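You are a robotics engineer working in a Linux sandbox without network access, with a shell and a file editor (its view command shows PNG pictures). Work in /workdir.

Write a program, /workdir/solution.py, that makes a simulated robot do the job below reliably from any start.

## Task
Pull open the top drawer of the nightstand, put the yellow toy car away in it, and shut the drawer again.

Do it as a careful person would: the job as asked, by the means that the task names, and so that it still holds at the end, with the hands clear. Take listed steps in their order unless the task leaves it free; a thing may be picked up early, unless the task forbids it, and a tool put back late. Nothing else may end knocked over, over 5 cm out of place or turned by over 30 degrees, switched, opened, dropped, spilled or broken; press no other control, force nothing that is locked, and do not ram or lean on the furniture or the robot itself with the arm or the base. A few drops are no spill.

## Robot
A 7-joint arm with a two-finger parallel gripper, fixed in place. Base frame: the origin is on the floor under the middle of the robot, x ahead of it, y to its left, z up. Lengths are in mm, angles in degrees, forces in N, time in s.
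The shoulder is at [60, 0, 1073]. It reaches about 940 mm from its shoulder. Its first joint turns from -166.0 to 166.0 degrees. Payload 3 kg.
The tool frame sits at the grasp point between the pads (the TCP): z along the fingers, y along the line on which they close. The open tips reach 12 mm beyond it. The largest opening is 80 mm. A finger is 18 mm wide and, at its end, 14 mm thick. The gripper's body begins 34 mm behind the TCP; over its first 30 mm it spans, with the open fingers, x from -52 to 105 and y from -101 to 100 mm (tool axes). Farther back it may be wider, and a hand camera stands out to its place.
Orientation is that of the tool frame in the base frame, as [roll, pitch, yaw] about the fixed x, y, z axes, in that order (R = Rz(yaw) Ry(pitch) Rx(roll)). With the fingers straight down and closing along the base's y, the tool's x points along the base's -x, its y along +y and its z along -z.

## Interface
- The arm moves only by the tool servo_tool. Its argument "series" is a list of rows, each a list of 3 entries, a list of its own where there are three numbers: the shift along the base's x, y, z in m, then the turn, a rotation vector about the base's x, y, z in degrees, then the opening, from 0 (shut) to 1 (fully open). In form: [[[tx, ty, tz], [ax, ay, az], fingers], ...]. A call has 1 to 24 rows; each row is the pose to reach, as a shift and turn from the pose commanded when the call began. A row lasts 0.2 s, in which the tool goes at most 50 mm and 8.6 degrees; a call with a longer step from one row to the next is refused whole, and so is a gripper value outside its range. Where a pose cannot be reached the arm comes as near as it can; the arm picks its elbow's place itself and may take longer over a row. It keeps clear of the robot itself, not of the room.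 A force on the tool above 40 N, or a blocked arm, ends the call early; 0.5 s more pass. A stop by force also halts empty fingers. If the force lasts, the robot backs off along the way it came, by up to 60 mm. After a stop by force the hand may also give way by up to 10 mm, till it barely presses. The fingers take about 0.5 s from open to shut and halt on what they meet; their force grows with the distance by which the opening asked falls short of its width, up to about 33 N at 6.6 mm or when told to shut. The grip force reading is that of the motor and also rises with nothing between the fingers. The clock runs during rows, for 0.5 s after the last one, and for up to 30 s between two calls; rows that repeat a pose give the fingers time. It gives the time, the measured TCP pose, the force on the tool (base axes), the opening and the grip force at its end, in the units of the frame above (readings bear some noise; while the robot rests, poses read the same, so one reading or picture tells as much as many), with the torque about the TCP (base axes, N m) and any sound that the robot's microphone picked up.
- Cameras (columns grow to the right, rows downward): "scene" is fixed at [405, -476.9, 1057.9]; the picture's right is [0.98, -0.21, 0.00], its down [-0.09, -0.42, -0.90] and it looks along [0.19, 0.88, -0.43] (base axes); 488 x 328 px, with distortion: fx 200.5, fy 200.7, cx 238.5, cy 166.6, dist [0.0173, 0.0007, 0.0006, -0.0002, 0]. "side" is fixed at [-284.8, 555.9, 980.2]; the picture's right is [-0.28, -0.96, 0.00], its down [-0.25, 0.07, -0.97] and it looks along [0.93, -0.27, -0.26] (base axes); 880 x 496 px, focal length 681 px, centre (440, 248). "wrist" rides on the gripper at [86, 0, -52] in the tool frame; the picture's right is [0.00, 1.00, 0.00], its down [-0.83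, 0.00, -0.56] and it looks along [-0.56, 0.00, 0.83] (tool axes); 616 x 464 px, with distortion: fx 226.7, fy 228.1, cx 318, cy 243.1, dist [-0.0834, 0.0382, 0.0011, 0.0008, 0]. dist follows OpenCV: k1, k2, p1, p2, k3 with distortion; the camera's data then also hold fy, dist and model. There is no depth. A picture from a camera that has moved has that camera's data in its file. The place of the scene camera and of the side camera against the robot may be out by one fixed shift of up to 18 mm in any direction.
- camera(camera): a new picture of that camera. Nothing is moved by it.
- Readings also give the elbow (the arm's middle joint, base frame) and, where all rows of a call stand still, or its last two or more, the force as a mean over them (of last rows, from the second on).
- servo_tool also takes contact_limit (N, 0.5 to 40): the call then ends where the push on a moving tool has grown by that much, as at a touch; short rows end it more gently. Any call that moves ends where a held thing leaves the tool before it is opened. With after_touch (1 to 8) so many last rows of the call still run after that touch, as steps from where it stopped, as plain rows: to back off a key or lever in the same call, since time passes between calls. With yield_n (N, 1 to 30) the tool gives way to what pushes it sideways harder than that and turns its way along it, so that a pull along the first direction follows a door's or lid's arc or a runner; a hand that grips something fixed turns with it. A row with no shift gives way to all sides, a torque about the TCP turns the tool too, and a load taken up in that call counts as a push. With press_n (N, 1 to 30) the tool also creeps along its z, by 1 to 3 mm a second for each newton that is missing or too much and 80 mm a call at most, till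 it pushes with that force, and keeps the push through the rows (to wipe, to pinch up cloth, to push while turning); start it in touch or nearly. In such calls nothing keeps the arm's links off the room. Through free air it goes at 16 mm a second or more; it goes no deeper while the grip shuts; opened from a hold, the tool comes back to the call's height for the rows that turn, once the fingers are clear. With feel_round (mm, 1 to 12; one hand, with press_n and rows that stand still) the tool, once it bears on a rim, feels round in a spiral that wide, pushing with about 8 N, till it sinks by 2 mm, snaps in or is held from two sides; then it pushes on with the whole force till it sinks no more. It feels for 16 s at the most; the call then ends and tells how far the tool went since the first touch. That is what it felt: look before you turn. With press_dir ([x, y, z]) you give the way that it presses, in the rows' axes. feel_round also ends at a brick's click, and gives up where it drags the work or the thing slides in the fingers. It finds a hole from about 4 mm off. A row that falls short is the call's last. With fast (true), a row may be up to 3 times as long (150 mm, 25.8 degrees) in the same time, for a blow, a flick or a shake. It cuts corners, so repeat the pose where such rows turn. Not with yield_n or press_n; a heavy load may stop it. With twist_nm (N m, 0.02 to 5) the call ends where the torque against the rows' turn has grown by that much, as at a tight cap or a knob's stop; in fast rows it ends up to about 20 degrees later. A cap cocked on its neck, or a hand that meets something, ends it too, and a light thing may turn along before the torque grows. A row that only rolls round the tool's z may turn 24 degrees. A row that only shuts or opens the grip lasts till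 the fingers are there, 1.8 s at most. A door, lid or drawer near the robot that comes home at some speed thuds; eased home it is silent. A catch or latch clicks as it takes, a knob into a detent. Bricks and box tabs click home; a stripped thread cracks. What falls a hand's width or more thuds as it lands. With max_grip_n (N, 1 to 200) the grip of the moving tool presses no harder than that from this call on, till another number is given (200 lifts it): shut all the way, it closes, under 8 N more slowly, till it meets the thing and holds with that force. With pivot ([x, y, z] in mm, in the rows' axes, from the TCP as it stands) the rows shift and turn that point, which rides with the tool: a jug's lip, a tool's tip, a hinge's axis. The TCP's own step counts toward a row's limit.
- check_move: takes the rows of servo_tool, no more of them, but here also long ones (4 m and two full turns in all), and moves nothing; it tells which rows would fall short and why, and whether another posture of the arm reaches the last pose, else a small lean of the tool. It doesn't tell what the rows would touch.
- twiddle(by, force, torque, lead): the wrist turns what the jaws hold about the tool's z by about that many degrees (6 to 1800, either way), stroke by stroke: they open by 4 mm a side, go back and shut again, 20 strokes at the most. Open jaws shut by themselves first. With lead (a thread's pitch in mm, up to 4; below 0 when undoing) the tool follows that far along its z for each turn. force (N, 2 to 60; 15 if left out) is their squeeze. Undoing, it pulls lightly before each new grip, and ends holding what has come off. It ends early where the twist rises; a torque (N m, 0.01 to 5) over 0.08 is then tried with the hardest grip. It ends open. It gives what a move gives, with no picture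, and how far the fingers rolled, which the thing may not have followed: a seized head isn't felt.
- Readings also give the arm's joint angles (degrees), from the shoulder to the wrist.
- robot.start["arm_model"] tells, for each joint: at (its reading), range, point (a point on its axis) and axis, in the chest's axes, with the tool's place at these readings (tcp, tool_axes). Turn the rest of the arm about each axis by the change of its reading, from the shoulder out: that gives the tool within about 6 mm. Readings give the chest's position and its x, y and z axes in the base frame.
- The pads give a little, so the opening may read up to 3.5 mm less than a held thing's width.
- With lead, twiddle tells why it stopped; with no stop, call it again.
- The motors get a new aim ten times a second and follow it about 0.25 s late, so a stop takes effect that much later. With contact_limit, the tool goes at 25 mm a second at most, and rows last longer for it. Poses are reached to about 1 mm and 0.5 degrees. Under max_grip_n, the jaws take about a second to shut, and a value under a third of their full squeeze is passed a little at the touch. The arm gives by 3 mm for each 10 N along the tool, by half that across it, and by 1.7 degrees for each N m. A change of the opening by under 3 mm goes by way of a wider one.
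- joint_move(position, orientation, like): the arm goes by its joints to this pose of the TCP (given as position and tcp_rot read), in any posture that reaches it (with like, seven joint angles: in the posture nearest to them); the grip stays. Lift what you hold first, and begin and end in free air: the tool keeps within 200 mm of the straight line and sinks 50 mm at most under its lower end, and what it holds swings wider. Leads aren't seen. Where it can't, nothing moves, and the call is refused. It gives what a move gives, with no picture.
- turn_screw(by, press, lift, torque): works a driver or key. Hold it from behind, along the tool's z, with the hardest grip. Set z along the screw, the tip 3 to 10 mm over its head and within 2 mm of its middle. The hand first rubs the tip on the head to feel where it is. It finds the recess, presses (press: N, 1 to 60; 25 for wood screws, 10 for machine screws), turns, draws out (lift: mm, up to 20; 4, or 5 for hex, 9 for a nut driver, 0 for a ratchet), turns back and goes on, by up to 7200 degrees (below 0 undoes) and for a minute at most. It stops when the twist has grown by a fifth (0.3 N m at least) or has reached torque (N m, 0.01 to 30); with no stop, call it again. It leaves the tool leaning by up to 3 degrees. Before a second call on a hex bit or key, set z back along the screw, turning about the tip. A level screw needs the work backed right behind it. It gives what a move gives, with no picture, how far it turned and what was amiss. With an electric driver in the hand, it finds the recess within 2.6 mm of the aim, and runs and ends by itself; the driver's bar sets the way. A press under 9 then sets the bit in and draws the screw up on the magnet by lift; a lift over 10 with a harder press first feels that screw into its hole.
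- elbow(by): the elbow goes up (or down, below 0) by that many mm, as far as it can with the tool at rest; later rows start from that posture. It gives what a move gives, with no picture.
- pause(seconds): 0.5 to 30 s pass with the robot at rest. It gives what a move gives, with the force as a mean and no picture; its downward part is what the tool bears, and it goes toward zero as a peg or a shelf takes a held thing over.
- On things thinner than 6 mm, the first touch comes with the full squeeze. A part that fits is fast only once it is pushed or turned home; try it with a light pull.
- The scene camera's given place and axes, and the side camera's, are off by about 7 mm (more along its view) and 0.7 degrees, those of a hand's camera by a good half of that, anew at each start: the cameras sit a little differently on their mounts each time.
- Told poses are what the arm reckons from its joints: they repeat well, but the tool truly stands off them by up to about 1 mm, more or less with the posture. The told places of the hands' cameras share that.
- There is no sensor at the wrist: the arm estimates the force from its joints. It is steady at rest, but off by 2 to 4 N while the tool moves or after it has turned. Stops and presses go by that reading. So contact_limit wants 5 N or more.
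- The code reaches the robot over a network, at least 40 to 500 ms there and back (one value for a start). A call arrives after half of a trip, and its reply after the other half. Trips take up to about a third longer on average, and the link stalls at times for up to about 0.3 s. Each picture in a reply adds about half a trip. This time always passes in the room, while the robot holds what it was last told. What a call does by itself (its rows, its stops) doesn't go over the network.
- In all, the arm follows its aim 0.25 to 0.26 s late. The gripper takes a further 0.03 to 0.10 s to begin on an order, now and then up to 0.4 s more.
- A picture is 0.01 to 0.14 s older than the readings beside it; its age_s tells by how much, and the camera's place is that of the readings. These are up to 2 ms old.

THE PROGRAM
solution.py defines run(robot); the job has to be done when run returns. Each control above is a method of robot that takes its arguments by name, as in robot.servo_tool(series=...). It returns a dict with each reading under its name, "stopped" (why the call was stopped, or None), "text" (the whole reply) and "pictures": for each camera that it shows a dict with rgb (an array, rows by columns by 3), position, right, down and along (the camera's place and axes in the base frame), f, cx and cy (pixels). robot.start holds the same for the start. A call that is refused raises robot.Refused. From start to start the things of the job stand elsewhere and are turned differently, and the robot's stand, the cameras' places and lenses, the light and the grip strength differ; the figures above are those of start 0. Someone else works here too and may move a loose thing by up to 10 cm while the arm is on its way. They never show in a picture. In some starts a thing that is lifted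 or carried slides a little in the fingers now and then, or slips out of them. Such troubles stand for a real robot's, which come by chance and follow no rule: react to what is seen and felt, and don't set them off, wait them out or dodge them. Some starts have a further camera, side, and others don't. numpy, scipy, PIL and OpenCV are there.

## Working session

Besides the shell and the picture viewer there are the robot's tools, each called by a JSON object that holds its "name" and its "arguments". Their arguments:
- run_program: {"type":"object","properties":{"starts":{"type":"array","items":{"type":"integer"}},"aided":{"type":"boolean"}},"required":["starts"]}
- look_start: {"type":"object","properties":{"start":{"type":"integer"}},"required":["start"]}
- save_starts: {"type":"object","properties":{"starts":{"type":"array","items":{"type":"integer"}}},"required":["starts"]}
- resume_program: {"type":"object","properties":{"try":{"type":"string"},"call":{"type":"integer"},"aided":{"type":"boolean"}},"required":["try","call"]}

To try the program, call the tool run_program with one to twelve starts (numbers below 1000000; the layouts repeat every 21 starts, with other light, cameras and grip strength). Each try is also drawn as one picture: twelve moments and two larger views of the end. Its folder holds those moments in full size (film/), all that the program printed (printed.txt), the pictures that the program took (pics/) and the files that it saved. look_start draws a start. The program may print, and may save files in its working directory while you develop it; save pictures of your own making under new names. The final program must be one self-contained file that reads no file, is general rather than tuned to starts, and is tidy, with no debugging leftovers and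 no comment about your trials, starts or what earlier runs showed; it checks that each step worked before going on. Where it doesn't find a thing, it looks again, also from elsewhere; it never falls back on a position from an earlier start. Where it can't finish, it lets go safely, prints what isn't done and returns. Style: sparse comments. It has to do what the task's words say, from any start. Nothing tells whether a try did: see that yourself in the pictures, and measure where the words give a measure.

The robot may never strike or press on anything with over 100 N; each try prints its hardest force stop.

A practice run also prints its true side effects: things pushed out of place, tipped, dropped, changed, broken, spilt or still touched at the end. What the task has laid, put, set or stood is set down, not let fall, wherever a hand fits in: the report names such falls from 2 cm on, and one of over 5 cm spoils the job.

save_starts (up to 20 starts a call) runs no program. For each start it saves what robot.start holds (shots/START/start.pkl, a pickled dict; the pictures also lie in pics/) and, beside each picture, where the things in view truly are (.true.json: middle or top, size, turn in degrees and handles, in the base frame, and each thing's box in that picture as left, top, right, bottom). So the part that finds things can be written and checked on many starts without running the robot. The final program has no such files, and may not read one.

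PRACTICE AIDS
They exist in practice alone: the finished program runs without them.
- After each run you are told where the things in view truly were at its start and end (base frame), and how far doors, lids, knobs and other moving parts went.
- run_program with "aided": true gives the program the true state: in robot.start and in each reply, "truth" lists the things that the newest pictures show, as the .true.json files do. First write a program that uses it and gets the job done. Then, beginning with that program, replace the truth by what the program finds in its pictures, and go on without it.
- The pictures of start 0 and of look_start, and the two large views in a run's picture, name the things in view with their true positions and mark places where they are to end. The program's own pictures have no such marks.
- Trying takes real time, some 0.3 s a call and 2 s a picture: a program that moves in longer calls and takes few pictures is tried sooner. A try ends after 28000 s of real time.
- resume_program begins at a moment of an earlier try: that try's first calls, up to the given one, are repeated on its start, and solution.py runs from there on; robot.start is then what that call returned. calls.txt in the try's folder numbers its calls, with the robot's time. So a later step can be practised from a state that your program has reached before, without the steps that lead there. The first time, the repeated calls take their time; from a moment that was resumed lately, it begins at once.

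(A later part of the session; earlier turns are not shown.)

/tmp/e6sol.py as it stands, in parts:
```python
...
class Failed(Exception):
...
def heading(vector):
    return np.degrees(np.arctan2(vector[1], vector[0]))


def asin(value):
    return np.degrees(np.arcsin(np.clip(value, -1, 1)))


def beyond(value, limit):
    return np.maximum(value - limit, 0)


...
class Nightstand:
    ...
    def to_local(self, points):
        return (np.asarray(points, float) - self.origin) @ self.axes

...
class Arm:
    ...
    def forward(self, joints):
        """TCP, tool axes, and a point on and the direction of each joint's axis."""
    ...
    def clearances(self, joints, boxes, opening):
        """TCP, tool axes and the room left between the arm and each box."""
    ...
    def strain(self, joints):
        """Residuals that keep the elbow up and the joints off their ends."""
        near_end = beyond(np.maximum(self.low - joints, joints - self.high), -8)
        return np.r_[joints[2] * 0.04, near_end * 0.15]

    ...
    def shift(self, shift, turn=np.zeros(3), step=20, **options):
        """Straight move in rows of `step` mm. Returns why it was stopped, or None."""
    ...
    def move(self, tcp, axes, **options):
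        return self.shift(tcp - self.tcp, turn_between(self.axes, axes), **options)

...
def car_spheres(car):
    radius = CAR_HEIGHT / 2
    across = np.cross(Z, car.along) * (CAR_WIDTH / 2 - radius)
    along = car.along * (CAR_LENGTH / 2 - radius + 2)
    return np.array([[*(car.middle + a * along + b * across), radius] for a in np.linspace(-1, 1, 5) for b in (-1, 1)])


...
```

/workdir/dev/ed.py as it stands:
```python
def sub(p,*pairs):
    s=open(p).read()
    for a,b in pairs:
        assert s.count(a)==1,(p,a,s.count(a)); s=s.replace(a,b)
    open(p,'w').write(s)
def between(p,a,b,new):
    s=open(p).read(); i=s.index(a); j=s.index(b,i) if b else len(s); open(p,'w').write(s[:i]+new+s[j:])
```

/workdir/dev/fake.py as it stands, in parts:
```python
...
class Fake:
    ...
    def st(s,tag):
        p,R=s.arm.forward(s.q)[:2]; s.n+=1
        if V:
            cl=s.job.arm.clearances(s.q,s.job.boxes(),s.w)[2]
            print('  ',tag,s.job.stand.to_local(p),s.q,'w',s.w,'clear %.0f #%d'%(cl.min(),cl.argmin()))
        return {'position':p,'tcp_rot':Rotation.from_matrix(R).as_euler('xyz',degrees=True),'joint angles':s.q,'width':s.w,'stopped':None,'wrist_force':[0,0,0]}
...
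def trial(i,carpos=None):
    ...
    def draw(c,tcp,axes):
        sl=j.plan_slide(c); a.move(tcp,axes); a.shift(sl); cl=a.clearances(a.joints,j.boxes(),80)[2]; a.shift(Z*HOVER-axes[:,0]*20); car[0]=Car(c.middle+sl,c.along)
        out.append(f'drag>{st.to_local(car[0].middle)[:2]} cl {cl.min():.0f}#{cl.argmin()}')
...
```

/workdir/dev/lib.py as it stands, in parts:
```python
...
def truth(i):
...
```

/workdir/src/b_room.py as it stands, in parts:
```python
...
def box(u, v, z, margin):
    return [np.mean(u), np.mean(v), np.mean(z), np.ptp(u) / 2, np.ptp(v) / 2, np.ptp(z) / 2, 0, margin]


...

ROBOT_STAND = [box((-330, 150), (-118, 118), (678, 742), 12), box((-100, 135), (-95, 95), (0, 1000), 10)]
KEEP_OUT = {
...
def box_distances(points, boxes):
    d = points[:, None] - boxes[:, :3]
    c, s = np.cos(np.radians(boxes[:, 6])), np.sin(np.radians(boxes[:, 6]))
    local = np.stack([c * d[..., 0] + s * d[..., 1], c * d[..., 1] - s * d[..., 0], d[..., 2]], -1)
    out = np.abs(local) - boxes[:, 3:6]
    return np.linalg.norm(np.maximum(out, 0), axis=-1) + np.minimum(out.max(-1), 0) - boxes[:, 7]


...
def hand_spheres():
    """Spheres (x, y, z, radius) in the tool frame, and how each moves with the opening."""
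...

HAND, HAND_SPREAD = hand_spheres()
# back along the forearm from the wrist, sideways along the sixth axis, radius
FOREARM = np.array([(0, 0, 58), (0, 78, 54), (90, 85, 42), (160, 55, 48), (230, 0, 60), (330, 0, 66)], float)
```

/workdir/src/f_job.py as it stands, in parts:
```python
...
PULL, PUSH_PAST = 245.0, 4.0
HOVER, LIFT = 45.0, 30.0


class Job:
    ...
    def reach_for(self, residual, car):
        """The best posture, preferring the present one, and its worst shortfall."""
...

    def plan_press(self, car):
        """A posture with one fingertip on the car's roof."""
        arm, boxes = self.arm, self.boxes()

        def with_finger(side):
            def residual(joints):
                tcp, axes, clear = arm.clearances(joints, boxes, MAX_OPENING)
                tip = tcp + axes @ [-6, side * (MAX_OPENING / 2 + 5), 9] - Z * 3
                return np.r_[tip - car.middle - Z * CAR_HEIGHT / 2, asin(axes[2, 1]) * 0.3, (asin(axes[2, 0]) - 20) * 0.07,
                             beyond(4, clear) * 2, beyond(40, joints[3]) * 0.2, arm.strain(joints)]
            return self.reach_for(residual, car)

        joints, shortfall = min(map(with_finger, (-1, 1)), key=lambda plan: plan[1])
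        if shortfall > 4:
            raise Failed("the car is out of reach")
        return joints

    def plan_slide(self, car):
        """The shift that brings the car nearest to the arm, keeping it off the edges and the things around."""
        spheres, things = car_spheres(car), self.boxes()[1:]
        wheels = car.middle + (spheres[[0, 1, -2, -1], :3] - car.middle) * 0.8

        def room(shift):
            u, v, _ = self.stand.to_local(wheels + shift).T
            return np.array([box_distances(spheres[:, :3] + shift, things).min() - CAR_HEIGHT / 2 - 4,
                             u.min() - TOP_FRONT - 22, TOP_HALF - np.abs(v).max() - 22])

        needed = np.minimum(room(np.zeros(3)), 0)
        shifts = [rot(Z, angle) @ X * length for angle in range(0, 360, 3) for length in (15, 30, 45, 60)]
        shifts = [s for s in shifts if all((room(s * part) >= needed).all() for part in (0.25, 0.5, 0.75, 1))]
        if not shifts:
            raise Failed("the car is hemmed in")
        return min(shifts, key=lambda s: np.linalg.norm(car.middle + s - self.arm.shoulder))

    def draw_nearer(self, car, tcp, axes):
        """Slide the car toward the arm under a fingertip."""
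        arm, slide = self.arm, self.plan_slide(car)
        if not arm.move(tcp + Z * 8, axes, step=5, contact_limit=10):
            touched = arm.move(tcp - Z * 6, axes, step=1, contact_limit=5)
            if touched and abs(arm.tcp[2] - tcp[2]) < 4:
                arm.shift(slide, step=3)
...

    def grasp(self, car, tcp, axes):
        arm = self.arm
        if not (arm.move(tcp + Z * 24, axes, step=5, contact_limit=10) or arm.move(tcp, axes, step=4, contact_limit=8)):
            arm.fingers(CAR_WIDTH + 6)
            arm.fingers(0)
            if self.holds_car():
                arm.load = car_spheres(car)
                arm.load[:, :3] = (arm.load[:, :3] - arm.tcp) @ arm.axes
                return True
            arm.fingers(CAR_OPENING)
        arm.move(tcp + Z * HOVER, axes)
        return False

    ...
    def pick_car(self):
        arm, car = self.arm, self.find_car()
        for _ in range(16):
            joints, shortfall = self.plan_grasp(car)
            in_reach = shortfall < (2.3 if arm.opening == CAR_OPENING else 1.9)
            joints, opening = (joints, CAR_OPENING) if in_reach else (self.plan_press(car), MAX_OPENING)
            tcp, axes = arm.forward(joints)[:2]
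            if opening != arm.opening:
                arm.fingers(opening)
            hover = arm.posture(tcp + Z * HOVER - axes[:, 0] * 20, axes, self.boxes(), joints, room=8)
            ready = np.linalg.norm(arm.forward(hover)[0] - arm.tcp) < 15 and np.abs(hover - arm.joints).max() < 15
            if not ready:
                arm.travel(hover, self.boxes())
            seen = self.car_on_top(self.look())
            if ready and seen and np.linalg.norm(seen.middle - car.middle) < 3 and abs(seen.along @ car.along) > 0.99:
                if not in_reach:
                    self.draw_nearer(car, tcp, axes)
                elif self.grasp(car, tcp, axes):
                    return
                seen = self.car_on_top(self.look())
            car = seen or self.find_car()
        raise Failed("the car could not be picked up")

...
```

```bash
cd /workdir && cat dev/fake.py dev/spy.py dev/hook.py dev/lg.sh dev/ed.py dev/mp.py; cat dev/e6.py; cat dev/reach.py
```

```text
import glob,pickle,sys,time
sys.path.insert(0,'dev')
import lib
exec(''.join(open(f).read() for f in sorted(glob.glob('src/[a-f]_*.py'))))
np.set_printoptions(precision=0,suppress=True,linewidth=200)
V='-v' in sys.argv
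class Fake:
    def __init__(s,i):
        s.start=lib.load(i); s.arm=Arm(s); s.q=s.arm.joints; s.w=80; s.n=0; s.job=None; s.hold=10
    def st(s,tag):
        p,R=s.arm.forward(s.q)[:2]; s.n+=1
        if V:
            cl=s.job.arm.clearances(s.q,s.job.boxes(),s.w)[2]
            print('  ',tag,s.job.stand.to_local(p),s.q,'w',s.w,'clear %.0f #%d'%(cl.min(),cl.argmin()))
        return {'position':p,'tcp_rot':Rotation.from_matrix(R).as_euler('xyz',degrees=True),'joint angles':s.q,'width':s.w,'stopped':None,'wrist_force':[0,0,0]}
    def joint_move(s,position,orientation,like): s.q=np.array(like); return s.st('joint')
    def servo_tool(s,series,**k):
        p,R=s.arm.forward(s.q)[:2]; t,a,w=series[-1]; p=p+np.array(t)*1000; R=Rotation.from_rotvec(a,degrees=True).as_matrix()@R; q0=s.q
        def res(q):
            P,A=s.arm.forward(q)[:2]; return np.r_[P-p,turn_between(A,R)*3,(q-q0)*.01]
        s.q=s.arm.solve(res,[q0])[0]; s.w=max(w*80,s.hold)
        if np.abs(res(s.q)[:6]).max()>1: print('   SHORT',res(s.q)[:6])
        return s.st('servo')
CONT=[turned_box((-131,0),(180,44),(486,530),90,0),turned_box((12,0),(240,40),(486,526),90,0)]
def trial(i,carpos=None):
    h,yaw,c=lib.truth(i); r=Fake(i); j=r.job=Job(r); a=j.arm; j.stand=st=Nightstand(h[0],h[1],np.degrees(yaw))
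    car=[Car(np.array([*c['centre'][:2],701.]),rot(Z,c['yaw'])@X)]
    if carpos is not None: car=[Car(st.to_base([*carpos[:2],701]),rot(Z,st.yaw+carpos[2])@X)]
    j.look=lambda:None; j.refine=lambda:1; j.car_on_top=lambda p:car[0]
    out=[]
    def draw(c,tcp,axes):
        sl=j.plan_slide(c); a.move(tcp,axes); a.shift(sl); cl=a.clearances(a.joints,j.boxes(),80)[2]; a.shift(Z*HOVER-axes[:,0]*20); car[0]=Car(c.middle+sl,c.along)
        out.append(f'drag>{st.to_local(car[0].middle)[:2]} cl {cl.min():.0f}#{cl.argmin()}')
    j.draw_nearer=draw
    t=time.time()
    try:
        j.go((-180,-70,770),15,80); j.open_drawer(); j.view_drawer(); j.contents=CONT; r.hold=26
        j.pick_car(); up=a.axes[2]; out.append(f'grasp pitch {90-asin(up[0]):.0f} q {a.joints} c {j.plan_grasp(car[0])[1]:.1f}')
        path,tcp,axes=j.plan_carry(); out.append(f'place {st.to_local(tcp)} az {heading(axes[:,0])-st.yaw:.0f} tilt {90-asin((axes@up)[2]):.0f} q {path[-1]}')
        j.put_down(); j.view_drawer(); r.hold=10; j.shut_drawer()
    except Failed as e: out.append('FAILED '+str(e))
    print(i,carpos if carpos is not None else '',' | '.join(out),'calls',r.n,'%.0fs'%(time.time()-t),flush=True)
if __name__=='__main__':
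    for i in [int(x) for x in sys.argv[1:] if x!='-v']: trial(i)

_run = run
def _wrap(cls, name, show):
    f = getattr(cls, name)
    def g(self, *a, **k):
        r = f(self, *a, **k); log('##', name, show(self, r)); return r
    setattr(cls, name, g)
def _car(j, c):
    if c is None: return None
    t = j.arm.robot.truth.get('car')
    return j.stand.to_local(c.middle), round(heading(c.along) - j.stand.yaw), *((('err along/across', ((c.middle - t['centre']) @ rot(Z, t['yaw']))[:2], round((heading(c.along) - t['yaw'] + 90) % 180 - 90))) if t else ())
_wrap(Job, 'car_on_top', _car); _wrap(Job, 'car_in_drawer', _car)
_wrap(Job, 'refine', lambda j, r: (j.stand.origin, round(j.stand.yaw, 2), j.mount, round(r, 2), j.arm.robot.truth.get('drawer', {}).get('handles'), _pk.dump((j.stand.origin, j.stand.yaw, j.mount), open('fit.pkl', 'wb'))))
_wrap(Job, 'plan_grasp', lambda j, r: (r[0].round(), round(r[1], 1)))
_wrap(Job, 'plan_press', lambda j, r: (r.round(), j.arm.forward(r)[0]))
_wrap(Job, 'plan_slide', lambda j, r: r @ j.stand.axes)
_wrap(Job, 'plan_carry', lambda j, r: (j.stand.to_local(r[1]), r[1], np.array(j.contents).round()[:, :7].tolist()))
_wrap(Job, 'leave_handle', lambda j, r: j.out)
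def run(robot):
    np.set_printoptions(legacy='1.25')
    try: _run(Spy(robot))
    except Failed as e: print('FAILED', e); log('FAILED', e)

import pickle as _pk, time as _time
np.set_printoptions(precision=1, suppress=True, linewidth=200)
_LOG = []
def log(*a):
    with open('log.txt', 'a') as f: print(*a, file=f)
class Spy:
    def __init__(s, r): s.r = r; s.start = r.start; s.Refused = r.Refused; s.truth = {}; s.n = 0; s.note(r.start)
    def note(s, r):
        for t in r.get('truth', []) or []:
            if t['name'] == 'top nightstand drawer' and 'handles' in t: s.truth['drawer'] = t
            if t['name'] == 'toy car' and t['centre'][2] not in (747, 826): s.truth['car'] = t
    def __getattr__(s, name):
        def call(**kw):
            try: r = getattr(s.r, name)(**kw)
            except s.r.Refused as e:
                log('REFUSED', name, str(e)[:300]); raise
            s.note(r)
            if name == 'camera':
                s.n += 1; _pk.dump((r['pictures'][kw['camera']], dict(s.truth)), open('shot%02d.pkl' % s.n, 'wb'))
                c = s.truth.get('car', {}); log('shot', s.n, kw['camera'], c.get('centre', ''), c.get('yaw', ''), c.get('tilt', ''), s.truth.get('drawer', {}).get('now', ''))
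            elif 'position' in r:
                extra = [l for l in r['text'].split('\n') if l.split(':')[0] not in ('t', 'position', 'tcp_rot', 'wrist_force', 'wrist_torque', 'width', 'grip_force', 'joint angles', 'elbow', 'chest position', 'chest axes', "joints allow a turn about the tool's z of", 'stops so far')]
                log(name[:5], r['t'], r['position'], np.round(r['joint angles']).astype(int), 'F', r['wrist_force'], 'w', r['width'], r['grip_force'], ' | '.join(extra)[:260])
            return r
        return call

def true_stand(robot):
    d = robot.truth['drawer']; h = np.array(d['handles'][0]) - np.array(d['axis']) * d['now']
    return Nightstand(h[0], h[1], heading(-np.array(d['axis'])))
#!/bin/bash
sed -e 's/mean force.*//' -e 's/  */ /g' -e 's/: the force on the tool changed by as much as was asked.*/ TOUCH/' -e 's/array//g' -e 's/,//g' "$@" | cut -c1-230
def sub(p,*pairs):
    s=open(p).read()
    for a,b in pairs:
        assert s.count(a)==1,(p,a,s.count(a)); s=s.replace(a,b)
    open(p,'w').write(s)
def between(p,a,b,new):
    s=open(p).read(); i=s.index(a); j=s.index(b,i) if b else len(s); open(p,'w').write(s[:i]+new+s[j:])
import sys,cv2,numpy as np
cols=int(sys.argv[1]); sc=float(sys.argv[2])
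ims=[]
for f in sys.argv[3:]:
    im=cv2.imread(f); im=cv2.resize(im,(int(616*sc),int(464*sc)),interpolation=cv2.INTER_AREA if sc<1 else cv2.INTER_CUBIC)
    cv2.putText(im,'/'.join(f.split('/')[1::2])[:-4],(5,15),0,0.45,(0,255,0)); ims.append(im)
while len(ims)%cols: ims.append(ims[0]*0)
cv2.imwrite('/workdir/dev/c.png',np.vstack([np.hstack(ims[k:k+cols]) for k in range(0,len(ims),cols)]))
def run(robot):
    robot=Spy(robot); j=Job(robot); a=j.arm; j.stand=true_stand(robot)
    a.travel(np.array([heading(j.stand.origin-a.shoulder), -18, 0, 140, 0, 48, 0], float), np.array(ROBOT_STAND))
    j.find_car(); home=np.array(robot.truth['car']['centre'])
    for pre in (0.8,1.5,2.5):
      for way in (-1,1):
        t=robot.truth['car']; car=Car(np.array([*t['centre'][:2],701.]),rot(Z,t['yaw'])@X)
        q=j.plan_press(car); p,R=a.forward(q)[:2]
        a.travel(a.posture(p+Z*30,R,j.boxes(),q,room=8),j.boxes())
        a.move(p+Z*6,R,step=5); a.move(p-Z*6,R,step=1,contact_limit=5); log('== preload',pre,way)
        a.shift(-Z*pre); d=(home+[-50*(way<0),5*(way<0),0]-t['centre'])*[1,1,0]
        a.shift(d,step=3); a.picture(); a.shift(Z*8,step=2); a.shift(Z*25); a.picture()
import sys; sys.path.insert(0,'dev')
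from fake import *
for i,(u,v) in ((4,(220,-225)),(0,(150,-240)),(9,(190,-222)),(14,(140,-225))):
    h,yaw,c=lib.truth(i); r=Fake(i); j=Job(r); a=j.arm; j.stand=st=Nightstand(h[0],h[1],np.degrees(yaw)); j.out=245; B=j.boxes()
    P=st.to_base([u,v,0]); az=heading(P-a.shoulder); A=rot(Z,az)
    for z in (709,699):
      for w,side in ((80,-1),(80,1),(0,1)):
        def res(q):
            p,R,cl=a.clearances(q,B,w); tip=(p+R@[-6,side*(w/2+7),9]-Z*3-a.shoulder*[1,1,0])@A
            return np.r_[(tip[0]-1000)*.05,tip[1],tip[2]-z,beyond(1,cl)*3,beyond(30,q[3])]
        q,c=a.solve(res,[[az,80,0,40,0,32,k] for k in (-180,-130,100)]); R=a.forward(q)[1]
        print(i,z,w,side,'r %.0f'%(res(q)[0]/.05+1000),q,'roll %.0f pitch %.0f'%(asin(R[2,1]),-asin(R[2,2])))
```

```bash
cd /workdir && cat dev/lib.py && python3 - <<'E'
import sys; sys.path.insert(0,'dev')
from fake import *
for i in range(21):
    h,yaw,c=lib.truth(i); r=Fake(i); a=r.arm; st=Nightstand(h[0],h[1],np.degrees(yaw))
    d=np.array(c['centre'])-a.shoulder
    print(i,'car',st.to_local(c['centre'])[:2],'yaw %.0f'%((c['yaw']-st.yaw+180)%360-180),'r %.0f'%np.hypot(*d[:2]),'rel %.0f'%((c['yaw']-heading(d)+180)%360-180),'shoulder',st.to_local(a.shoulder))
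E
dev/lg.sh runs/009_start46/log.txt | tail -32; cat runs/009_start46/calls.txt | tail -16
```

```text
import pickle,json,glob,numpy as np,cv2
from scipy.spatial.transform import Rotation as Rot
def load(i): return pickle.load(open(f'/workdir/shots/{i}/start.pkl','rb'))
def truth(i):
    th={}
    for f in glob.glob(f'/workdir/shots/{i}/pics/*.true.json'):
        for t in json.load(open(f))['things']:
            th[(t['name'],tuple(t['centre']))]=t
    d=[t for t in th.values() if t['name']=='top nightstand drawer'][0]
    cs=[t for t in th.values() if t['name']=='toy car' and t['centre'][2]<720]
    h=np.array(d['handles'][0]); yaw=np.arctan2(-d['axis'][1],-d['axis'][0])
    return h,yaw,(cs[0] if cs else None)
def NF(h,yaw):
    R=Rot.from_euler('z',yaw).as_matrix(); o=np.array([h[0],h[1],0.])
    return R,o
def project(p,P):
    d=np.asarray(P,float)-p['position']
    z=d@p['along']; x=d@p['right']/z; y=d@p['down']/z
    k=p.get('dist')
    if k is not None:
        r2=x*x+y*y; g=1+k[0]*r2+k[1]*r2*r2+k[4]*r2**3
        x,y=x*g+2*k[2]*x*y+k[3]*(r2+2*x*x), y*g+k[2]*(r2+2*y*y)+2*k[3]*x*y
    return np.stack([p['f']*x+p['cx'],p.get('fy',p['f'])*y+p['cy']],-1),z
def ortho(p,P):
    uv,z=project(p,P); uv=uv.astype(np.float32); uv[z<10]=-100
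    return cv2.remap(p['rgb'],uv[...,0],uv[...,1],cv2.INTER_CUBIC)
from scipy import ndimage as ndi
from scipy.optimize import least_squares
def loadpic(f):
    p=json.load(open(f[:-4]+'.json'))
    for k in ('position','right','down','along','dist'):
        if k in p: p[k]=np.array(p[k],float)
    p['rgb']=cv2.imread(f)[:,:,::-1].copy(); return p
def corr(p,c):
    A=np.column_stack([p['right'],p['down'],p['along']]); B=A@Rot.from_rotvec(c[3:6],degrees=True).as_matrix()
    return dict(p,position=p['position']+A@c[:3],right=B[:,0],down=B[:,1],along=B[:,2])
def gray(p): return np.log(p['rgb'].astype(np.float32).mean(2)+8)
def search(p,G,P,D,kind,k):
    uv,z=project(p,P); t=project(p,P+D)[0]-uv; t/=np.linalg.norm(t,axis=1)[:,None]; n=t[:,::-1]*[1,-1]
    s=np.arange(-k-4,k+4.01,.25)
    pts=uv[:,None,None]+s[None,:,None,None]*n[:,None,None]+np.arange(-3,4.)[None,None,:,None]*t[:,None,None]
    prof=ndi.map_coordinates(G,[pts[...,1],pts[...,0]],order=1,mode='nearest').mean(2)
    r2=ndi.gaussian_filter1d(prof,4,axis=1,order=2)*16; r1=np.abs(ndi.gaussian_filter1d(prof,4,axis=1,order=1))*4
    r=np.where(kind[:,None]==0,r2,np.where(kind[:,None]==1,-r2,r1))[:,16:-16]; s=s[16:-16]
    j=r.argmax(1); h,w=G.shape
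    ok=(j>0)&(j<len(s)-1)&(z>20)&(uv[:,0]>5)&(uv[:,0]<w-5)&(uv[:,1]>5)&(uv[:,1]<h-5)
    return uv+n*s[j][:,None],n,r.max(1)*ok
def ray(p,uv):
    K=np.array([[p['f'],0,p['cx']],[0,p.get('fy',p['f']),p['cy']],[0,0,1]])
    xy=cv2.undistortPoints(np.array(uv,float).reshape(-1,1,2),K,np.array(p.get('dist',np.zeros(5)),float)).reshape(-1,2)
    d=xy[:,:1]*p['right']+xy[:,1:]*p['down']+p['along']; return d/np.linalg.norm(d,axis=1)[:,None]
0 car [ 112. -254.] yaw -159 r 860 rel -143 shoulder [-714.  -13. 1073.]
1 car [ 160. -251.] yaw 146 r 826 rel 159 shoulder [-646.  -71. 1073.]
2 car [  44. -243.] yaw -161 r 772 rel -144 shoulder [-696.  -21. 1073.]
3 car [  78. -261.] yaw 166 r 865 rel 179 shoulder [-764.  -64. 1073.]
4 car [ 166. -248.] yaw 24 r 831 rel 36 shoulder [-646.  -71. 1073.]
5 car [  66. -250.] yaw -100 r 797 rel -76 shoulder [-664.   71. 1073.]
6 car [  62. -248.] yaw -178 r 845 rel -147 shoulder [-663.  187. 1073.]
7 car [ 157. -243.] yaw -107 r 848 rel -88 shoulder [-646.   29. 1073.]
8 car [  55. -247.] yaw -113 r 784 rel -96 shoulder [-696.  -21. 1073.]
9 car [ 155. -230.] yaw 12 r 876 rel 52 shoulder [-513.  337. 1073.]
10 car [  98. -242.] yaw 117 r 776 rel 134 shoulder [-646.  -21. 1073.]
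11 car [ 133. -249.] yaw -171 r 860 rel -156 shoulder [-696.  -21. 1073.]
12 car [ 135. -240.] yaw 46 r 874 rel 83 shoulder [-563.  286. 1073.]
13 car [ 130. -238.] yaw 11 r 794 rel 23 shoulder [-646.  -71. 1073.]
14 car [ 101. -230.] yaw -172 r 869 rel -152 shoulder [-714.   71. 1073.]
15 car [  46. -243.] yaw 164 r 837 rel -177 shoulder [-746.   29. 1073.]
16 car [  95. -224.] yaw -176 r 833 rel -138 shoulder [-563.  286. 1073.]
17 car [ 211. -245.] yaw -119 r 874 rel -108 shoulder [-646.  -71. 1073.]
18 car [ 184. -231.] yaw 5 r 845 rel 16 shoulder [-646.  -71. 1073.]
19 car [ 102. -245.] yaw 171 r 847 rel -173 shoulder [-713.  -13. 1073.]
20 car [  60. -241.] yaw 38 r 833 rel 47 shoulder [-763. -114. 1073.]
shot 3 wrist [872.0 -177.0 703.0] 24.0 0 -0.0
servo 19.0 [516.3 14.2 770.0] [ -6 24 5 148 -11 -2 -6] F [-2.4 2.9 1.0] w 39.9 0.0 
joint 24.8 [442.5 34.3 645.5] [ 3 43 3 134 -56 28 28] F [-2.3 0.3 -1.6] w 39.9 0.1 
joint 26.6 [490.8 -20.3 577.9] [ 14 62 0 119 -99 57 60] F [-1.9 0.0 -1.3] w 39.9 0.1 
joint 28.5 [600.3 81.1 544.8] [ 24 81 -2 104 -142 87 94] F [2.2 1.3 1.4] w 39.9 0.0 
shot 4 wrist [872.0 -177.0 703.0] 24.0 0 -0.0
## refine (([708.  72.1 0. ]) 0.28 ([ -1.2 4.3 -11.1 -0.3 0.1 -0. ]) 0.88 [[706.0 71.0 542.0]] None)
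joint 30.3 [674.9 81.5 544.9] [ 18 84 -1 91 -147 79 87] F [0.8 1.4 2.0] w 39.9 0.1 
servo 32.5 [709.3 73.1 542.1] [ 17 86 -2 84 -148 75 85] F [-0.5 -1.3 0.1] w 39.9 0.0 
servo 33.7 [709.2 73.1 541.7] [ 17 86 -2 84 -148 74 85] F [-1.5 -1.2 0.1] w 10.2 31.0 
servo 35.3 [697.5 73.3 541.7] [ 17 85 -2 86 -148 76 86] F [1.4 0.0 1.1] w 10.2 30.8 
servo 40.7 [464.9 73.3 541.5] [ 24 83 5 120 -139 105 100] F [-0.2 2.9 -1.6] w 10.2 31.3 
servo 42.4 [464.9 73.3 541.5] [ 24 83 5 120 -139 105 100] F [-2.6 -1.5 1.5] w 40.3 0.2 
servo 43.4 [430.5 80.8 545.6] [ 26 83 7 123 -137 109 101] F [-0.3 -1.7 0.3] w 40.3 0.1 
## leave_handle 243.91927960998532
joint 51.5 [365.6 15.7 596.1] [ 30 62 2 134 -98 68 26] F [-4.7 -3.6 -3.9] w 40.3 0.1 
joint 54.1 [310.3 118.4 650.4] [ 33 40 -2 146 -61 30 -50] F [-7.9 -0.1 -3.1] w 40.3 0.0 
joint 56.6 [398.8 248.6 789.4] [ 38 19 -8 157 -27 -10 -122] F [-7.3 1.7 -3.0] w 40.3 0.0 
joint 58.7 [554.1 70.9 780.1] [ 16 30 -5 148 6 -25 -174] F [-7.0 -0.7 -1.7] w 40.3 0.0 
shot 5 wrist [872.0 -177.0 703.0] 24.0 0 244.3
joint 60.6 [740.9 -130.7 866.0] [ -12 35 0 116 -10 -4 -171] F [-6.6 -2.3 -2.3] w 40.3 0.1 
shot 6 wrist [872.0 -177.0 703.0] 24.0 0 244.3
## car_on_top (([ 162.4 -250.  701. ]) -152 'err along/across' ([-0.4 0. ]) 4)
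## plan_grasp (([-15. 76. 4. 57. 43. 24. 103.]) 1.9)
## plan_press (([ -9. 79. -0. 42. -23. 61. -79.]) ([ 826.7 -173.3 724.5]))
servo 65.6 [740.9 -130.7 866.1] [ -12 35 0 116 -10 -5 -171] F [-5.7 -2.3 -2.3] w 79.9 0.0 
joint 68.1 [807.6 -173.4 802.9] [ -12 56 0 75 -17 42 -114] F [-5.5 0.8 -2.6] w 79.9 0.1 
joint 69.7 [829.1 -154.2 762.4] [ -7 72 0 49 -22 61 -78] F [-8.7 -0.8 -2.5] w 79.9 0.0 
shot 7 wrist [963.0 -137.0 703.0] 24.0 0 244.3
## car_on_top (([ 251.8 -210.8 701. ]) -155 'err along/across' ([-2.2 0.5]) 1)
## plan_grasp (([ -22. 97. 34. 31. -8. 18. -207.]) 11.7)
FAILED the car is out of reach
15 33.7 s servo_tool
16 35.3 s servo_tool
17 40.7 s servo_tool
18 42.4 s servo_tool
19 43.4 s servo_tool
20 51.5 s joint_move
21 54.1 s joint_move
22 56.6 s joint_move
23 58.7 s joint_move
24 58.8 s camera
25 60.6 s joint_move
26 60.8 s camera
27 65.6 s servo_tool
28 68.1 s joint_move
29 69.7 s joint_move
30 69.8 s camera
```

```bash
cd /workdir && dev/lg.sh runs/009_start42/log.txt | tail -14; for r in runs/008* runs/009*; do echo $r; grep '^shot' $r/log.txt | awk '{print $4,$5,$6,$7}' | uniq | head -5; done
```

```text
servo 143.1 [492.1 489.6 518.1] [ 30 84 17 77 -41 14 -198] F [-2.3 0.7 1.4] w 26.6 32.0 stopped in row 11 TOUCH
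servo 144.6 [491.6 489.4 518.2] [ 30 84 17 77 -41 15 -199] F [-1.4 1.1 1.3] w 30.6 0.1 
servo 146.1 [491.6 489.4 518.2] [ 30 84 17 77 -41 15 -199] F [-1.6 1.5 0.9] w 39.6 0.1 
joint 147.4 [492.3 489.7 535.4] [ 32 80 15 80 -37 13 -200] F [-1.2 0.4 -0.4] w 39.6 0.1 
joint 148.9 [481.0 479.4 609.7] [ 31 66 14 96 -35 11 -199] F [-1.0 0.9 0.0] w 39.6 0.1 
joint 150.5 [474.7 472.4 735.9] [ 28 46 18 112 -29 16 -201] F [-1.6 1.9 -0.7] w 39.6 0.1 
joint 152.5 [444.2 404.8 779.8] [ 49 34 -4 137 -5 -19 -173] F [-1.1 1.3 -2.0] w 39.6 0.1 
shot 12 wrist [492.0 480.0 498.0] -93.0 0 243.8
## car_in_drawer (([-66.5 19.  496. ]) -139 'err along/across' ([-1.9 1.5]) -1)
servo 154.4 [444.2 404.9 779.8] [ 50 34 -4 137 -5 -19 -173] F [-1.3 1.4 -1.4] w 39.6 0.0 
joint 159.6 [378.7 382.6 804.0] [ 53 25 -8 148 -20 -20 -126] F [0.0 -0.2 -1.2] w 39.6 0.0 
joint 161.7 [280.8 247.6 632.3] [ 54 44 -4 139 -65 22 -110] F [0.1 1.4 0.1] w 39.6 0.1 
joint 164.0 [363.0 185.0 580.0] [ 59 62 -3 130 -108 62 -96] F [-1.6 0.3 1.5] w 39.6 0.2 
REFUSED joint_move it found no way there; nothing moved
runs/008_start1
[866.0, -180.0, 703.0] 146.0
[633.0, 123.0, 498.0] -138.0
runs/008_start12
[926.0, 122.0, 703.0] 91.0
[875.0, 89.0, 703.0] 88.0
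[836.0, 105.0, 703.0] 86.0
[620.0, 144.0, 498.0] -177.0
runs/009_start42
[814.0, 414.0, 703.0] -114.0
[783.0, 413.0, 703.0] -110.0
[492.0, 480.0, 498.0] -93.0
runs/009_start45
[795.0, 456.0, 703.0] -149.0
[701.0, 506.0, 703.0] -156.0
[480.0, 570.0, 498.0] -93.0
runs/009_start46
[872.0, -177.0, 703.0] 24.0
[963.0, -137.0, 703.0] 24.0
runs/009_start49
[863.0, -272.0, 703.0] -107.0
[855.0, -270.0, 703.0] -106.0
[828.0, -269.0, 703.0] -103.0
[769.0, -259.0, 703.0] -102.0
[641.0, -41.0, 498.0] 134.0
runs/009_start51
[933.0, 72.0, 703.0] 57.0
[886.0, 36.0, 703.0] 57.0
[638.0, 67.0, 498.0] 2.0
runs/009_start59
[917.0, -174.0, 703.0] -119.0
[905.0, -169.0, 703.0] -117.0
[882.0, -162.0, 703.0] -113.0
[837.0, -159.0, 703.0] -113.0
[642.0, 83.0, 498.0] -136.0
```

```bash
cd /workdir && cp -r src dev/src_bak1 && python3 - <<'E'
import sys; sys.path.insert(0,'dev')
from ed import *
sub('src/b_room.py',("ROBOT_STAND = [box((-330, 150), (-118, 118), (678, 742), 12),","ROBOT_STAND = [box((-190, 165), (-120, 225), (678, 742), 10),"))
sub('src/b_room.py',("HAND, HAND_SPREAD = hand_spheres()\n",'''def fingertip(tcp, axes, side):
    """Where one finger of the wide open hand would touch a level surface."""
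    corners = np.array([(x, side * (MAX_OPENING / 2 + y), 11.5) for x in (-8, 8) for y in (1, 13)]) @ axes.T
    return tcp + np.average(corners, axis=0, weights=np.exp(corners[:, 2].min() - corners[:, 2]))


HAND, HAND_SPREAD = hand_spheres()
'''))
between('src/f_job.py','    def plan_press','    def grasp','''    def plan_press(self, car):
        """A posture with one fingertip on the car, and how far from its middle the arm has to stay."""
        arm, boxes = self.arm, self.boxes()
        toward = car.along * np.sign((arm.shoulder - car.middle) @ car.along)

        def with_finger(side):
            def residual(joints):
                tcp, axes, clear = arm.clearances(joints, boxes, MAX_OPENING)
                miss = fingertip(tcp, axes, side) - car.middle - toward * offset - Z * height
                return np.r_[miss, asin(axes[2, 1]) * 0.15, (asin(axes[2, 0]) - 20) * 0.07,
                             beyond(3, clear) * 2, beyond(40, joints[3]) * 0.4, arm.strain(joints)]
            return self.reach_for(residual, car)

        for offset, height in PRESS_SPOTS:
            joints, shortfall = min(map(with_finger, (-1, 1)), key=lambda plan: plan[1])
            if shortfall < 4:
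                return joints, offset
        raise Failed("the car is out of reach")

    def plan_slide(self, car, lengthwise):
        """The shift that brings the car nearest to the arm, keeping it off the edges and the things around."""
        spheres, things = car_spheres(car), self.boxes()[1:]
        wheels = car.middle + (spheres[[0, 1, -2, -1], :3] - car.middle) * 0.8

        def room(shift):
            u, v, _ = self.stand.to_local(wheels + shift).T
            return np.array([box_distances(spheres[:, :3] + shift, things).min() - CAR_HEIGHT / 2 - 4,
                             u.min() - TOP_FRONT - 22, TOP_HALF - np.abs(v).max() - 16])

        needed = np.minimum(room(np.zeros(3)), 0)
        angles = np.r_[-12:13:3, 168:193:3] if lengthwise else range(0, 360, 3)
        shifts = [rot(Z, angle) @ car.along * length for angle in angles for length in (15, 30, 45, 60)]
        shifts = [s for s in shifts if all((room(s * part) >= needed).all() for part in (0.25, 0.5, 0.75, 1))]
        slide = min([np.zeros(3), *shifts], key=lambda s: np.linalg.norm(car.middle + s - self.arm.shoulder))
        if not slide.any():
            raise Failed("the car is hemmed in")
        return slide

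    def draw_nearer(self, tcp, axes, slide):
        """Slide the car toward the arm under a fingertip."""
        arm = self.arm
        if not arm.move(tcp + Z * 14, axes, step=5, contact_limit=10):
            if arm.move(tcp - Z * 5, axes, step=1, contact_limit=5):
                arm.shift(-Z * 1.5)
                arm.shift(slide, step=3)
        arm.shift(Z * 8, step=2)
        arm.shift(Z * (HOVER - 8) - axes[:, 0] * 20)

''')
sub('src/f_job.py',("HOVER, LIFT = 45.0, 30.0\n","HOVER, LIFT = 45.0, 30.0\nPRESS_SPOTS = ((0, 10), (20, 3), (30, 0))  # roof, axle and end, along and above the car's middle\n"),
("""            joints, opening = (joints, CAR_OPENING) if in_reach else (self.plan_press(car), MAX_OPENING)
""","""            opening = CAR_OPENING if in_reach else MAX_OPENING
            if not in_reach:
                joints, offset = self.plan_press(car)
"""),("self.draw_nearer(car, tcp, axes)","self.draw_nearer(tcp, axes, self.plan_slide(car, lengthwise=offset > 0))"))
sub('dev/spy.py',("(r.round(), j.arm.forward(r)[0])","(r[0].round(), j.arm.forward(r[0])[0], r[1])"))
sub('dev/fake.py',("""    def draw(c,tcp,axes):
        sl=j.plan_slide(c); a.move""","""    def draw(tcp,axes,sl):
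        c=car[0]; out.append(f'press r {np.hypot(*(c.middle-a.shoulder)[:2]):.0f} s {j.plan_press(c)[1]} roll {asin(axes[2,1]):.0f} q4 {j.plan_press(c)[0][3]:.0f}'); a.move"""))
E
cat > dev/far.py <<'E'
import sys; sys.path.insert(0,'dev')
from fake import *
L=[(4,(252,-211,24)),(4,(262,-207,24)),(4,(235,-218,24)),(4,(215,-226,24)),(13,(228,-219,11)),(9,(185,-224,12)),(14,(150,-223,8)),(11,(190,-240,9)),(18,(260,-224,5)),(0,(170,-232,21))]
for i,c in L[int(sys.argv[1])::2]: trial(i,c)
E
export OMP_NUM_THREADS=1; (python3 dev/far.py 0 > /tmp/a.txt 2>&1 &  python3 dev/far.py 1 > /tmp/b.txt 2>&1; wait); cut -c1-260 /tmp/a.txt /tmp/b.txt
```

```text
4 (252, -211, 24) press r 909 s 20 roll -1 q4 38 | drag>[ 193. -223.] cl -2#2 | press r 853 s 0 roll -0 q4 46 | drag>[ 134. -214.] cl 12#2 | press r 793 s 0 roll -0 q4 75 | drag>[  76. -230.] cl 14#2 | grasp pitch 76 q [-10.  77.  -0.  45.  -8.  69. -31.] c 0.
4 (235, -218, 24) press r 893 s 0 roll -1 q4 39 | drag>[ 176. -209.] cl -11#3 | press r 833 s 0 roll 0 q4 58 | drag>[ 116. -215.] cl 8#2 | grasp pitch 89 q [-10.  75.  -2.  52.   1.  54. -38.] c 1.6 | place [-64.  -4. 509.] az -44 tilt 11 q [  21.   73.  -11. 
13 (228, -219, 11) press r 887 s 0 roll -2 q4 39 | drag>[ 169. -209.] cl -5#3 | press r 827 s 0 roll -0 q4 61 | drag>[ 109. -214.] cl 5#2 | grasp pitch 66 q [ -1.  65. -11.  78.  52.  22. 115.] c 2.0 | place [-62.  60. 509.] az 43 tilt 10 q [  -1.   75.    9. 
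14 (150, -223, 8) press r 912 s 20 roll -8 q4 34 | drag>[  90. -219.] cl 12#2 | FAILED the car could not be picked up calls 64 72s
18 (260, -224, 5) press r 919 s 20 roll 0 q4 36 | drag>[ 200. -217.] cl -12#2 | press r 859 s 0 roll 0 q4 40 | drag>[ 141. -213.] cl 13#2 | press r 799 s 0 roll 0 q4 73 | drag>[  81. -218.] cl 14#2 | grasp pitch 76 q [ -14.   61.    3.   83.    3.   23. -201.]
4 (262, -207, 24) press r 918 s 30 roll -2 q4 36 | drag>[ 203. -219.] cl -3#2 | press r 862 s 0 roll -0 q4 40 | drag>[ 144. -210.] cl 10#2 | press r 802 s 0 roll -0 q4 72 | drag>[  86. -226.] cl 14#2 | grasp pitch 77 q [-10.  81.  -0.  38.  -8.  72. -31.] c 0.
4 (215, -226, 24) press r 875 s 0 roll -1 q4 40 | drag>[ 156. -217.] cl 11#2 | press r 815 s 0 roll -2 q4 63 | drag>[  96. -223.] cl 17#2 | grasp pitch 70 q [ -7.  64.  -6.  77.  38.  27. 114.] c 0.5 | place [-63.  41. 506.] az 44 tilt 8 q [  -2.   74.    8.  
9 (185, -224, 12) press r 895 s 20 roll -5 q4 37 | drag>[ 125. -224.] cl -0#2 | press r 850 s 0 roll 0 q4 48 | drag>[  65. -218.] cl 15#2 | grasp pitch 75 q [ -1.  79.  -0.  47.  17.  48. 111.] c 0.5 | place [-64.  -8. 505.] az -44 tilt 4 q [   8.   72.   -1. 
11 (190, -240, 9) press r 913 s 20 roll -3 q4 38 | drag>[ 130. -237.] cl -7#2 | press r 854 s 0 roll -0 q4 45 | drag>[  72. -221.] cl 14#2 | grasp pitch 78 q [ -22.   73.   10.   60.   -7.   37. -203.] c 0.5 | place [-65. -15. 504.] az -44 tilt 3 q [   7.   77
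0 (170, -232, 21) press r 910 s 20 roll -9 q4 37 | drag>[ 111. -241.] cl 2#2 | FAILED the car could not be picked up calls 65 66s
```

```bash
cd /workdir && cat > /tmp/t.py <<'E'
import sys; sys.path.insert(0,'dev')
from fake import *
for n in ('plan_grasp','plan_press'):
    def w(n=n,f=getattr(Job,n)):
        def g(s,c):
            r=f(s,c); print(n,r[0],round(r[1],2),'at',s.arm.joints,s.arm.opening); return r
        setattr(Job,n,g)
    w()
trial(14,(90,-219,8)) if sys.argv[1]=='0' else trial(0,(111,-241,21))
E
export OMP_NUM_THREADS=1; (python3 /tmp/t.py 0 > /tmp/a.txt 2>&1 &  python3 /tmp/t.py 1 > /tmp/b.txt 2>&1; wait); head -14 /tmp/a.txt; head -14 /tmp/b.txt
sed -i 's/^trial.*/trial(14,(150,-223,8)) if sys.argv[1]=="0" else trial(0,(170,-232,21))/' /tmp/t.py;  (python3 /tmp/t.py 0 > /tmp/a.txt 2>&1 &  python3 /tmp/t.py 1 > /tmp/b.txt 2>&1; wait); head -18 /tmp/a.txt; head -18 /tmp/b.txt
```

```text
plan_grasp [-61.  87. -12.  39.  55.  30. 115.] 2.0 at [ -65.   48.    1.   91.   -3.    7. -178.] 40.0
plan_press [-66.  81.  -0.  40.  23.  51. 105.] 0 at [ -65.   48.    1.   91.   -3.    7. -178.] 40.0
plan_grasp [-61.  87. -12.  39.  55.  30. 115.] 2.0 at [-67.  71.   0.  54.  24.  49. 102.] 80.0
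plan_press [ -65.   79.    0.   45.  -20.   43. -122.] 0 at [-67.  71.   0.  54.  24.  49. 102.] 80.0
plan_grasp [-61.  87. -12.  39.  55.  30. 115.] 2.0 at [ -65.   68.   -0.   59.  -22.   40. -120.] 80.0
plan_press [-66.  81.  -0.  40.  23.  51. 105.] 0 at [ -65.   68.   -0.   59.  -22.   40. -120.] 80.0
plan_grasp [-61.  87. -12.  39.  55.  30. 115.] 2.0 at [-67.  71.   0.  54.  24.  49. 102.] 80.0
plan_press [ -65.   79.    0.   45.  -20.   43. -122.] 0 at [-67.  71.   0.  54.  24.  49. 102.] 80.0
plan_grasp [-61.  87. -12.  39.  55.  30. 115.] 2.0 at [ -65.   68.   -0.   59.  -22.   40. -120.] 80.0
plan_press [-66.  81.  -0.  40.  23.  51. 105.] 0 at [ -65.   68.   -0.   59.  -22.   40. -120.] 80.0
plan_grasp [-61.  87. -12.  39.  55.  30. 115.] 2.0 at [-67.  71.   0.  54.  24.  49. 102.] 80.0
plan_press [ -65.   79.    0.   45.  -20.   43. -122.] 0 at [-67.  71.   0.  54.  24.  49. 102.] 80.0
plan_grasp [-61.  87. -12.  39.  55.  30. 115.] 2.0 at [ -65.   68.   -0.   59.  -22.   40. -120.] 80.0
plan_press [-66.  81.  -0.  40.  23.  51. 105.] 0 at [ -65.   68.   -0.   59.  -22.   40. -120.] 80.0
plan_grasp [ 27.  88.   3.  37.  37.  31. 112.] 2.01 at [  30.   44.    1.   98.   -4.    4. -177.] 40.0
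plan_press [  29.   80.   -0.   44.  -20.   44. -123.] 0 at [  30.   44.    1.   98.   -4.    4. -177.] 40.0
plan_grasp [ 27.  88.   3.  37.  37.  31. 112.] 2.01 at [  30.   69.   -0.   59.  -22.   40. -120.] 80.0
plan_press [  29.   80.    0.   44.  -20.   43. -124.] 0 at [  30.   69.   -0.   59.  -22.   40. -120.] 80.0
plan_press [  29.   80.    0.   44.  -20.   43. -124.] 0 at [  30.   69.   -0.   59.  -22.   40. -120.] 80.0
plan_press [  29.   80.    0.   44.  -20.   43. -124.] 0 at [  30.   69.   -0.   59.  -22.   40. -120.] 80.0
plan_grasp [ 38.  73. -12.  63.  46.  33. 113.] 0.84 at [  32.   56.   -3.   82.  -25.   29. -114.] 80.0
plan_grasp [ 38.  73. -12.  63.  46.  33. 113.] 0.84 at [ 34.  63.  -6.  73.  41.  29. 111.] 48.0
plan_grasp [ 35.  72.  -7.  63.  39.  31. 115.] 0.84 at [ 35.  72.  -7.  63.  40.  31. 115.] 0
0 (111, -241, 21) press r 856 s 0 roll 0 q4 44 | drag>[  61. -208.] cl 15#2 | grasp pitch 67 q [ 35.  72.  -7.  63.  40.  31. 115.] c 0.8 | place [-63.  28. 509.] az 44 tilt 13 q [  33.   80.   14.   81.  -34.   13. -201.] calls 65 25s
plan_grasp [-69.  92.  13.  34.  38.  16. 109.] 12.15 at [ -65.   48.    1.   91.   -3.    7. -178.] 40.0
plan_press [ -58.   92.  -22.   34.   -4.   22. -124.] 20 at [ -65.   48.    1.   91.   -3.    7. -178.] 40.0
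plan_grasp [-69.  92.  13.  34.  38.  16. 109.] 12.15 at [ -61.   77.   -9.   54.  -30.   18. -111.] 80.0
plan_press [ -58.   92.  -22.   34.   -4.   22. -124.] 20 at [ -61.   77.   -9.   54.  -30.   18. -111.] 80.0
plan_press [ -58.   92.  -22.   34.   -4.   22. -124.] 20 at [ -61.   77.   -9.   54.  -30.   18. -111.] 80.0
plan_press [ -58.   92.  -22.   34.   -4.   22. -124.] 20 at [ -61.   77.   -9.   54.  -30.   18. -111.] 80.0
plan_grasp [-61.  87. -12.  39.  55.  30. 115.] 2.0 at [ -53.   66.  -21.   79.  -30.    3. -103.] 80.0
plan_press [-66.  81.  -0.  40.  23.  51. 105.] 0 at [ -53.   66.  -21.   79.  -30.    3. -103.] 80.0
plan_grasp [-61.  87. -12.  39.  55.  30. 115.] 2.0 at [-67.  71.   0.  54.  24.  49. 103.] 80.0
plan_press [ -65.   79.   -0.   45.  -20.   43. -123.] 0 at [-67.  71.   0.  54.  24.  49. 103.] 80.0
plan_grasp [-61.  87. -12.  39.  55.  30. 115.] 2.0 at [ -65.   68.   -0.   59.  -22.   40. -120.] 80.0
plan_press [-66.  81.  -0.  40.  23.  51. 105.] 0 at [ -65.   68.   -0.   59.  -22.   40. -120.] 80.0
plan_grasp [-61.  87. -12.  39.  55.  30. 115.] 2.0 at [-67.  71.   0.  54.  24.  49. 103.] 80.0
plan_press [ -65.   79.   -0.   45.  -20.   43. -123.] 0 at [-67.  71.   0.  54.  24.  49. 103.] 80.0
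plan_grasp [-61.  87. -12.  39.  55.  30. 115.] 2.0 at [ -65.   68.   -0.   59.  -22.   40. -120.] 80.0
plan_press [-66.  81.  -0.  40.  23.  51. 105.] 0 at [ -65.   68.   -0.   59.  -22.   40. -120.] 80.0
plan_grasp [-61.  87. -12.  39.  55.  30. 115.] 2.0 at [-67.  71.   0.  54.  24.  49. 103.] 80.0
plan_press [ -65.   79.   -0.   45.  -20.   43. -123.] 0 at [-67.  71.   0.  54.  24.  49. 103.] 80.0
plan_grasp [ 19.  98.  36.  31.  11.  13. 111.] 11.22 at [  30.   44.    1.   98.   -4.    4. -177.] 40.0
plan_press [  39.   92.  -27.   38.  -16.   19. -107.] 20 at [  30.   44.    1.   98.   -4.    4. -177.] 40.0
plan_grasp [ 19.  98.  36.  31.  11.  13. 111.] 11.22 at [ 34.  78. -10.  52. -48.  20. -92.] 80.0
plan_press [ 36.  90. -20.  37. -30.  21. -98.] 20 at [ 34.  78. -10.  52. -48.  20. -92.] 80.0
plan_press [ 36.  90. -20.  37. -30.  21. -98.] 20 at [ 34.  78. -10.  52. -48.  20. -92.] 80.0
plan_press [ 36.  90. -20.  37. -30.  21. -98.] 20 at [ 34.  78. -10.  52. -48.  20. -92.] 80.0
plan_grasp [ 27.  88.   3.  37.  37.  31. 112.] 2.0 at [ 44.  69. -26.  74. -54.   6. -72.] 80.0
plan_press [ 29.  81.  -0.  40.  22.  50. 107.] 0 at [ 44.  69. -26.  74. -54.   6. -72.] 80.0
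plan_grasp [ 27.  88.   3.  37.  37.  31. 112.] 2.0 at [ 28.  71.   0.  54.  24.  48. 105.] 80.0
plan_press [  29.   80.    0.   44.  -20.   43. -124.] 0 at [ 28.  71.   0.  54.  24.  48. 105.] 80.0
plan_grasp [ 27.  88.   3.  37.  37.  31. 112.] 2.0 at [  30.   69.   -0.   59.  -22.   40. -121.] 80.0
plan_press [ 29.  81.  -0.  40.  22.  50. 107.] 0 at [  30.   69.   -0.   59.  -22.   40. -121.] 80.0
plan_grasp [ 27.  88.   3.  37.  37.  31. 112.] 2.0 at [ 28.  71.   0.  54.  24.  48. 105.] 80.0
plan_press [  29.   80.    0.   44.  -20.   43. -124.] 0 at [ 28.  71.   0.  54.  24.  48. 105.] 80.0
plan_grasp [ 27.  88.   3.  37.  37.  31. 112.] 2.0 at [  30.   69.   -0.   59.  -22.   40. -121.] 80.0
plan_press [ 29.  81.  -0.  40.  22.  50. 107.] 0 at [  30.   69.   -0.   59.  -22.   40. -121.] 80.0
plan_grasp [ 27.  88.   3.  37.  37.  31. 112.] 2.0 at [ 28.  71.   0.  54.  24.  48. 105.] 80.0
plan_press [  29.   80.    0.   44.  -20.   43. -124.] 0 at [ 28.  71.   0.  54.  24.  48. 105.] 80.0
```

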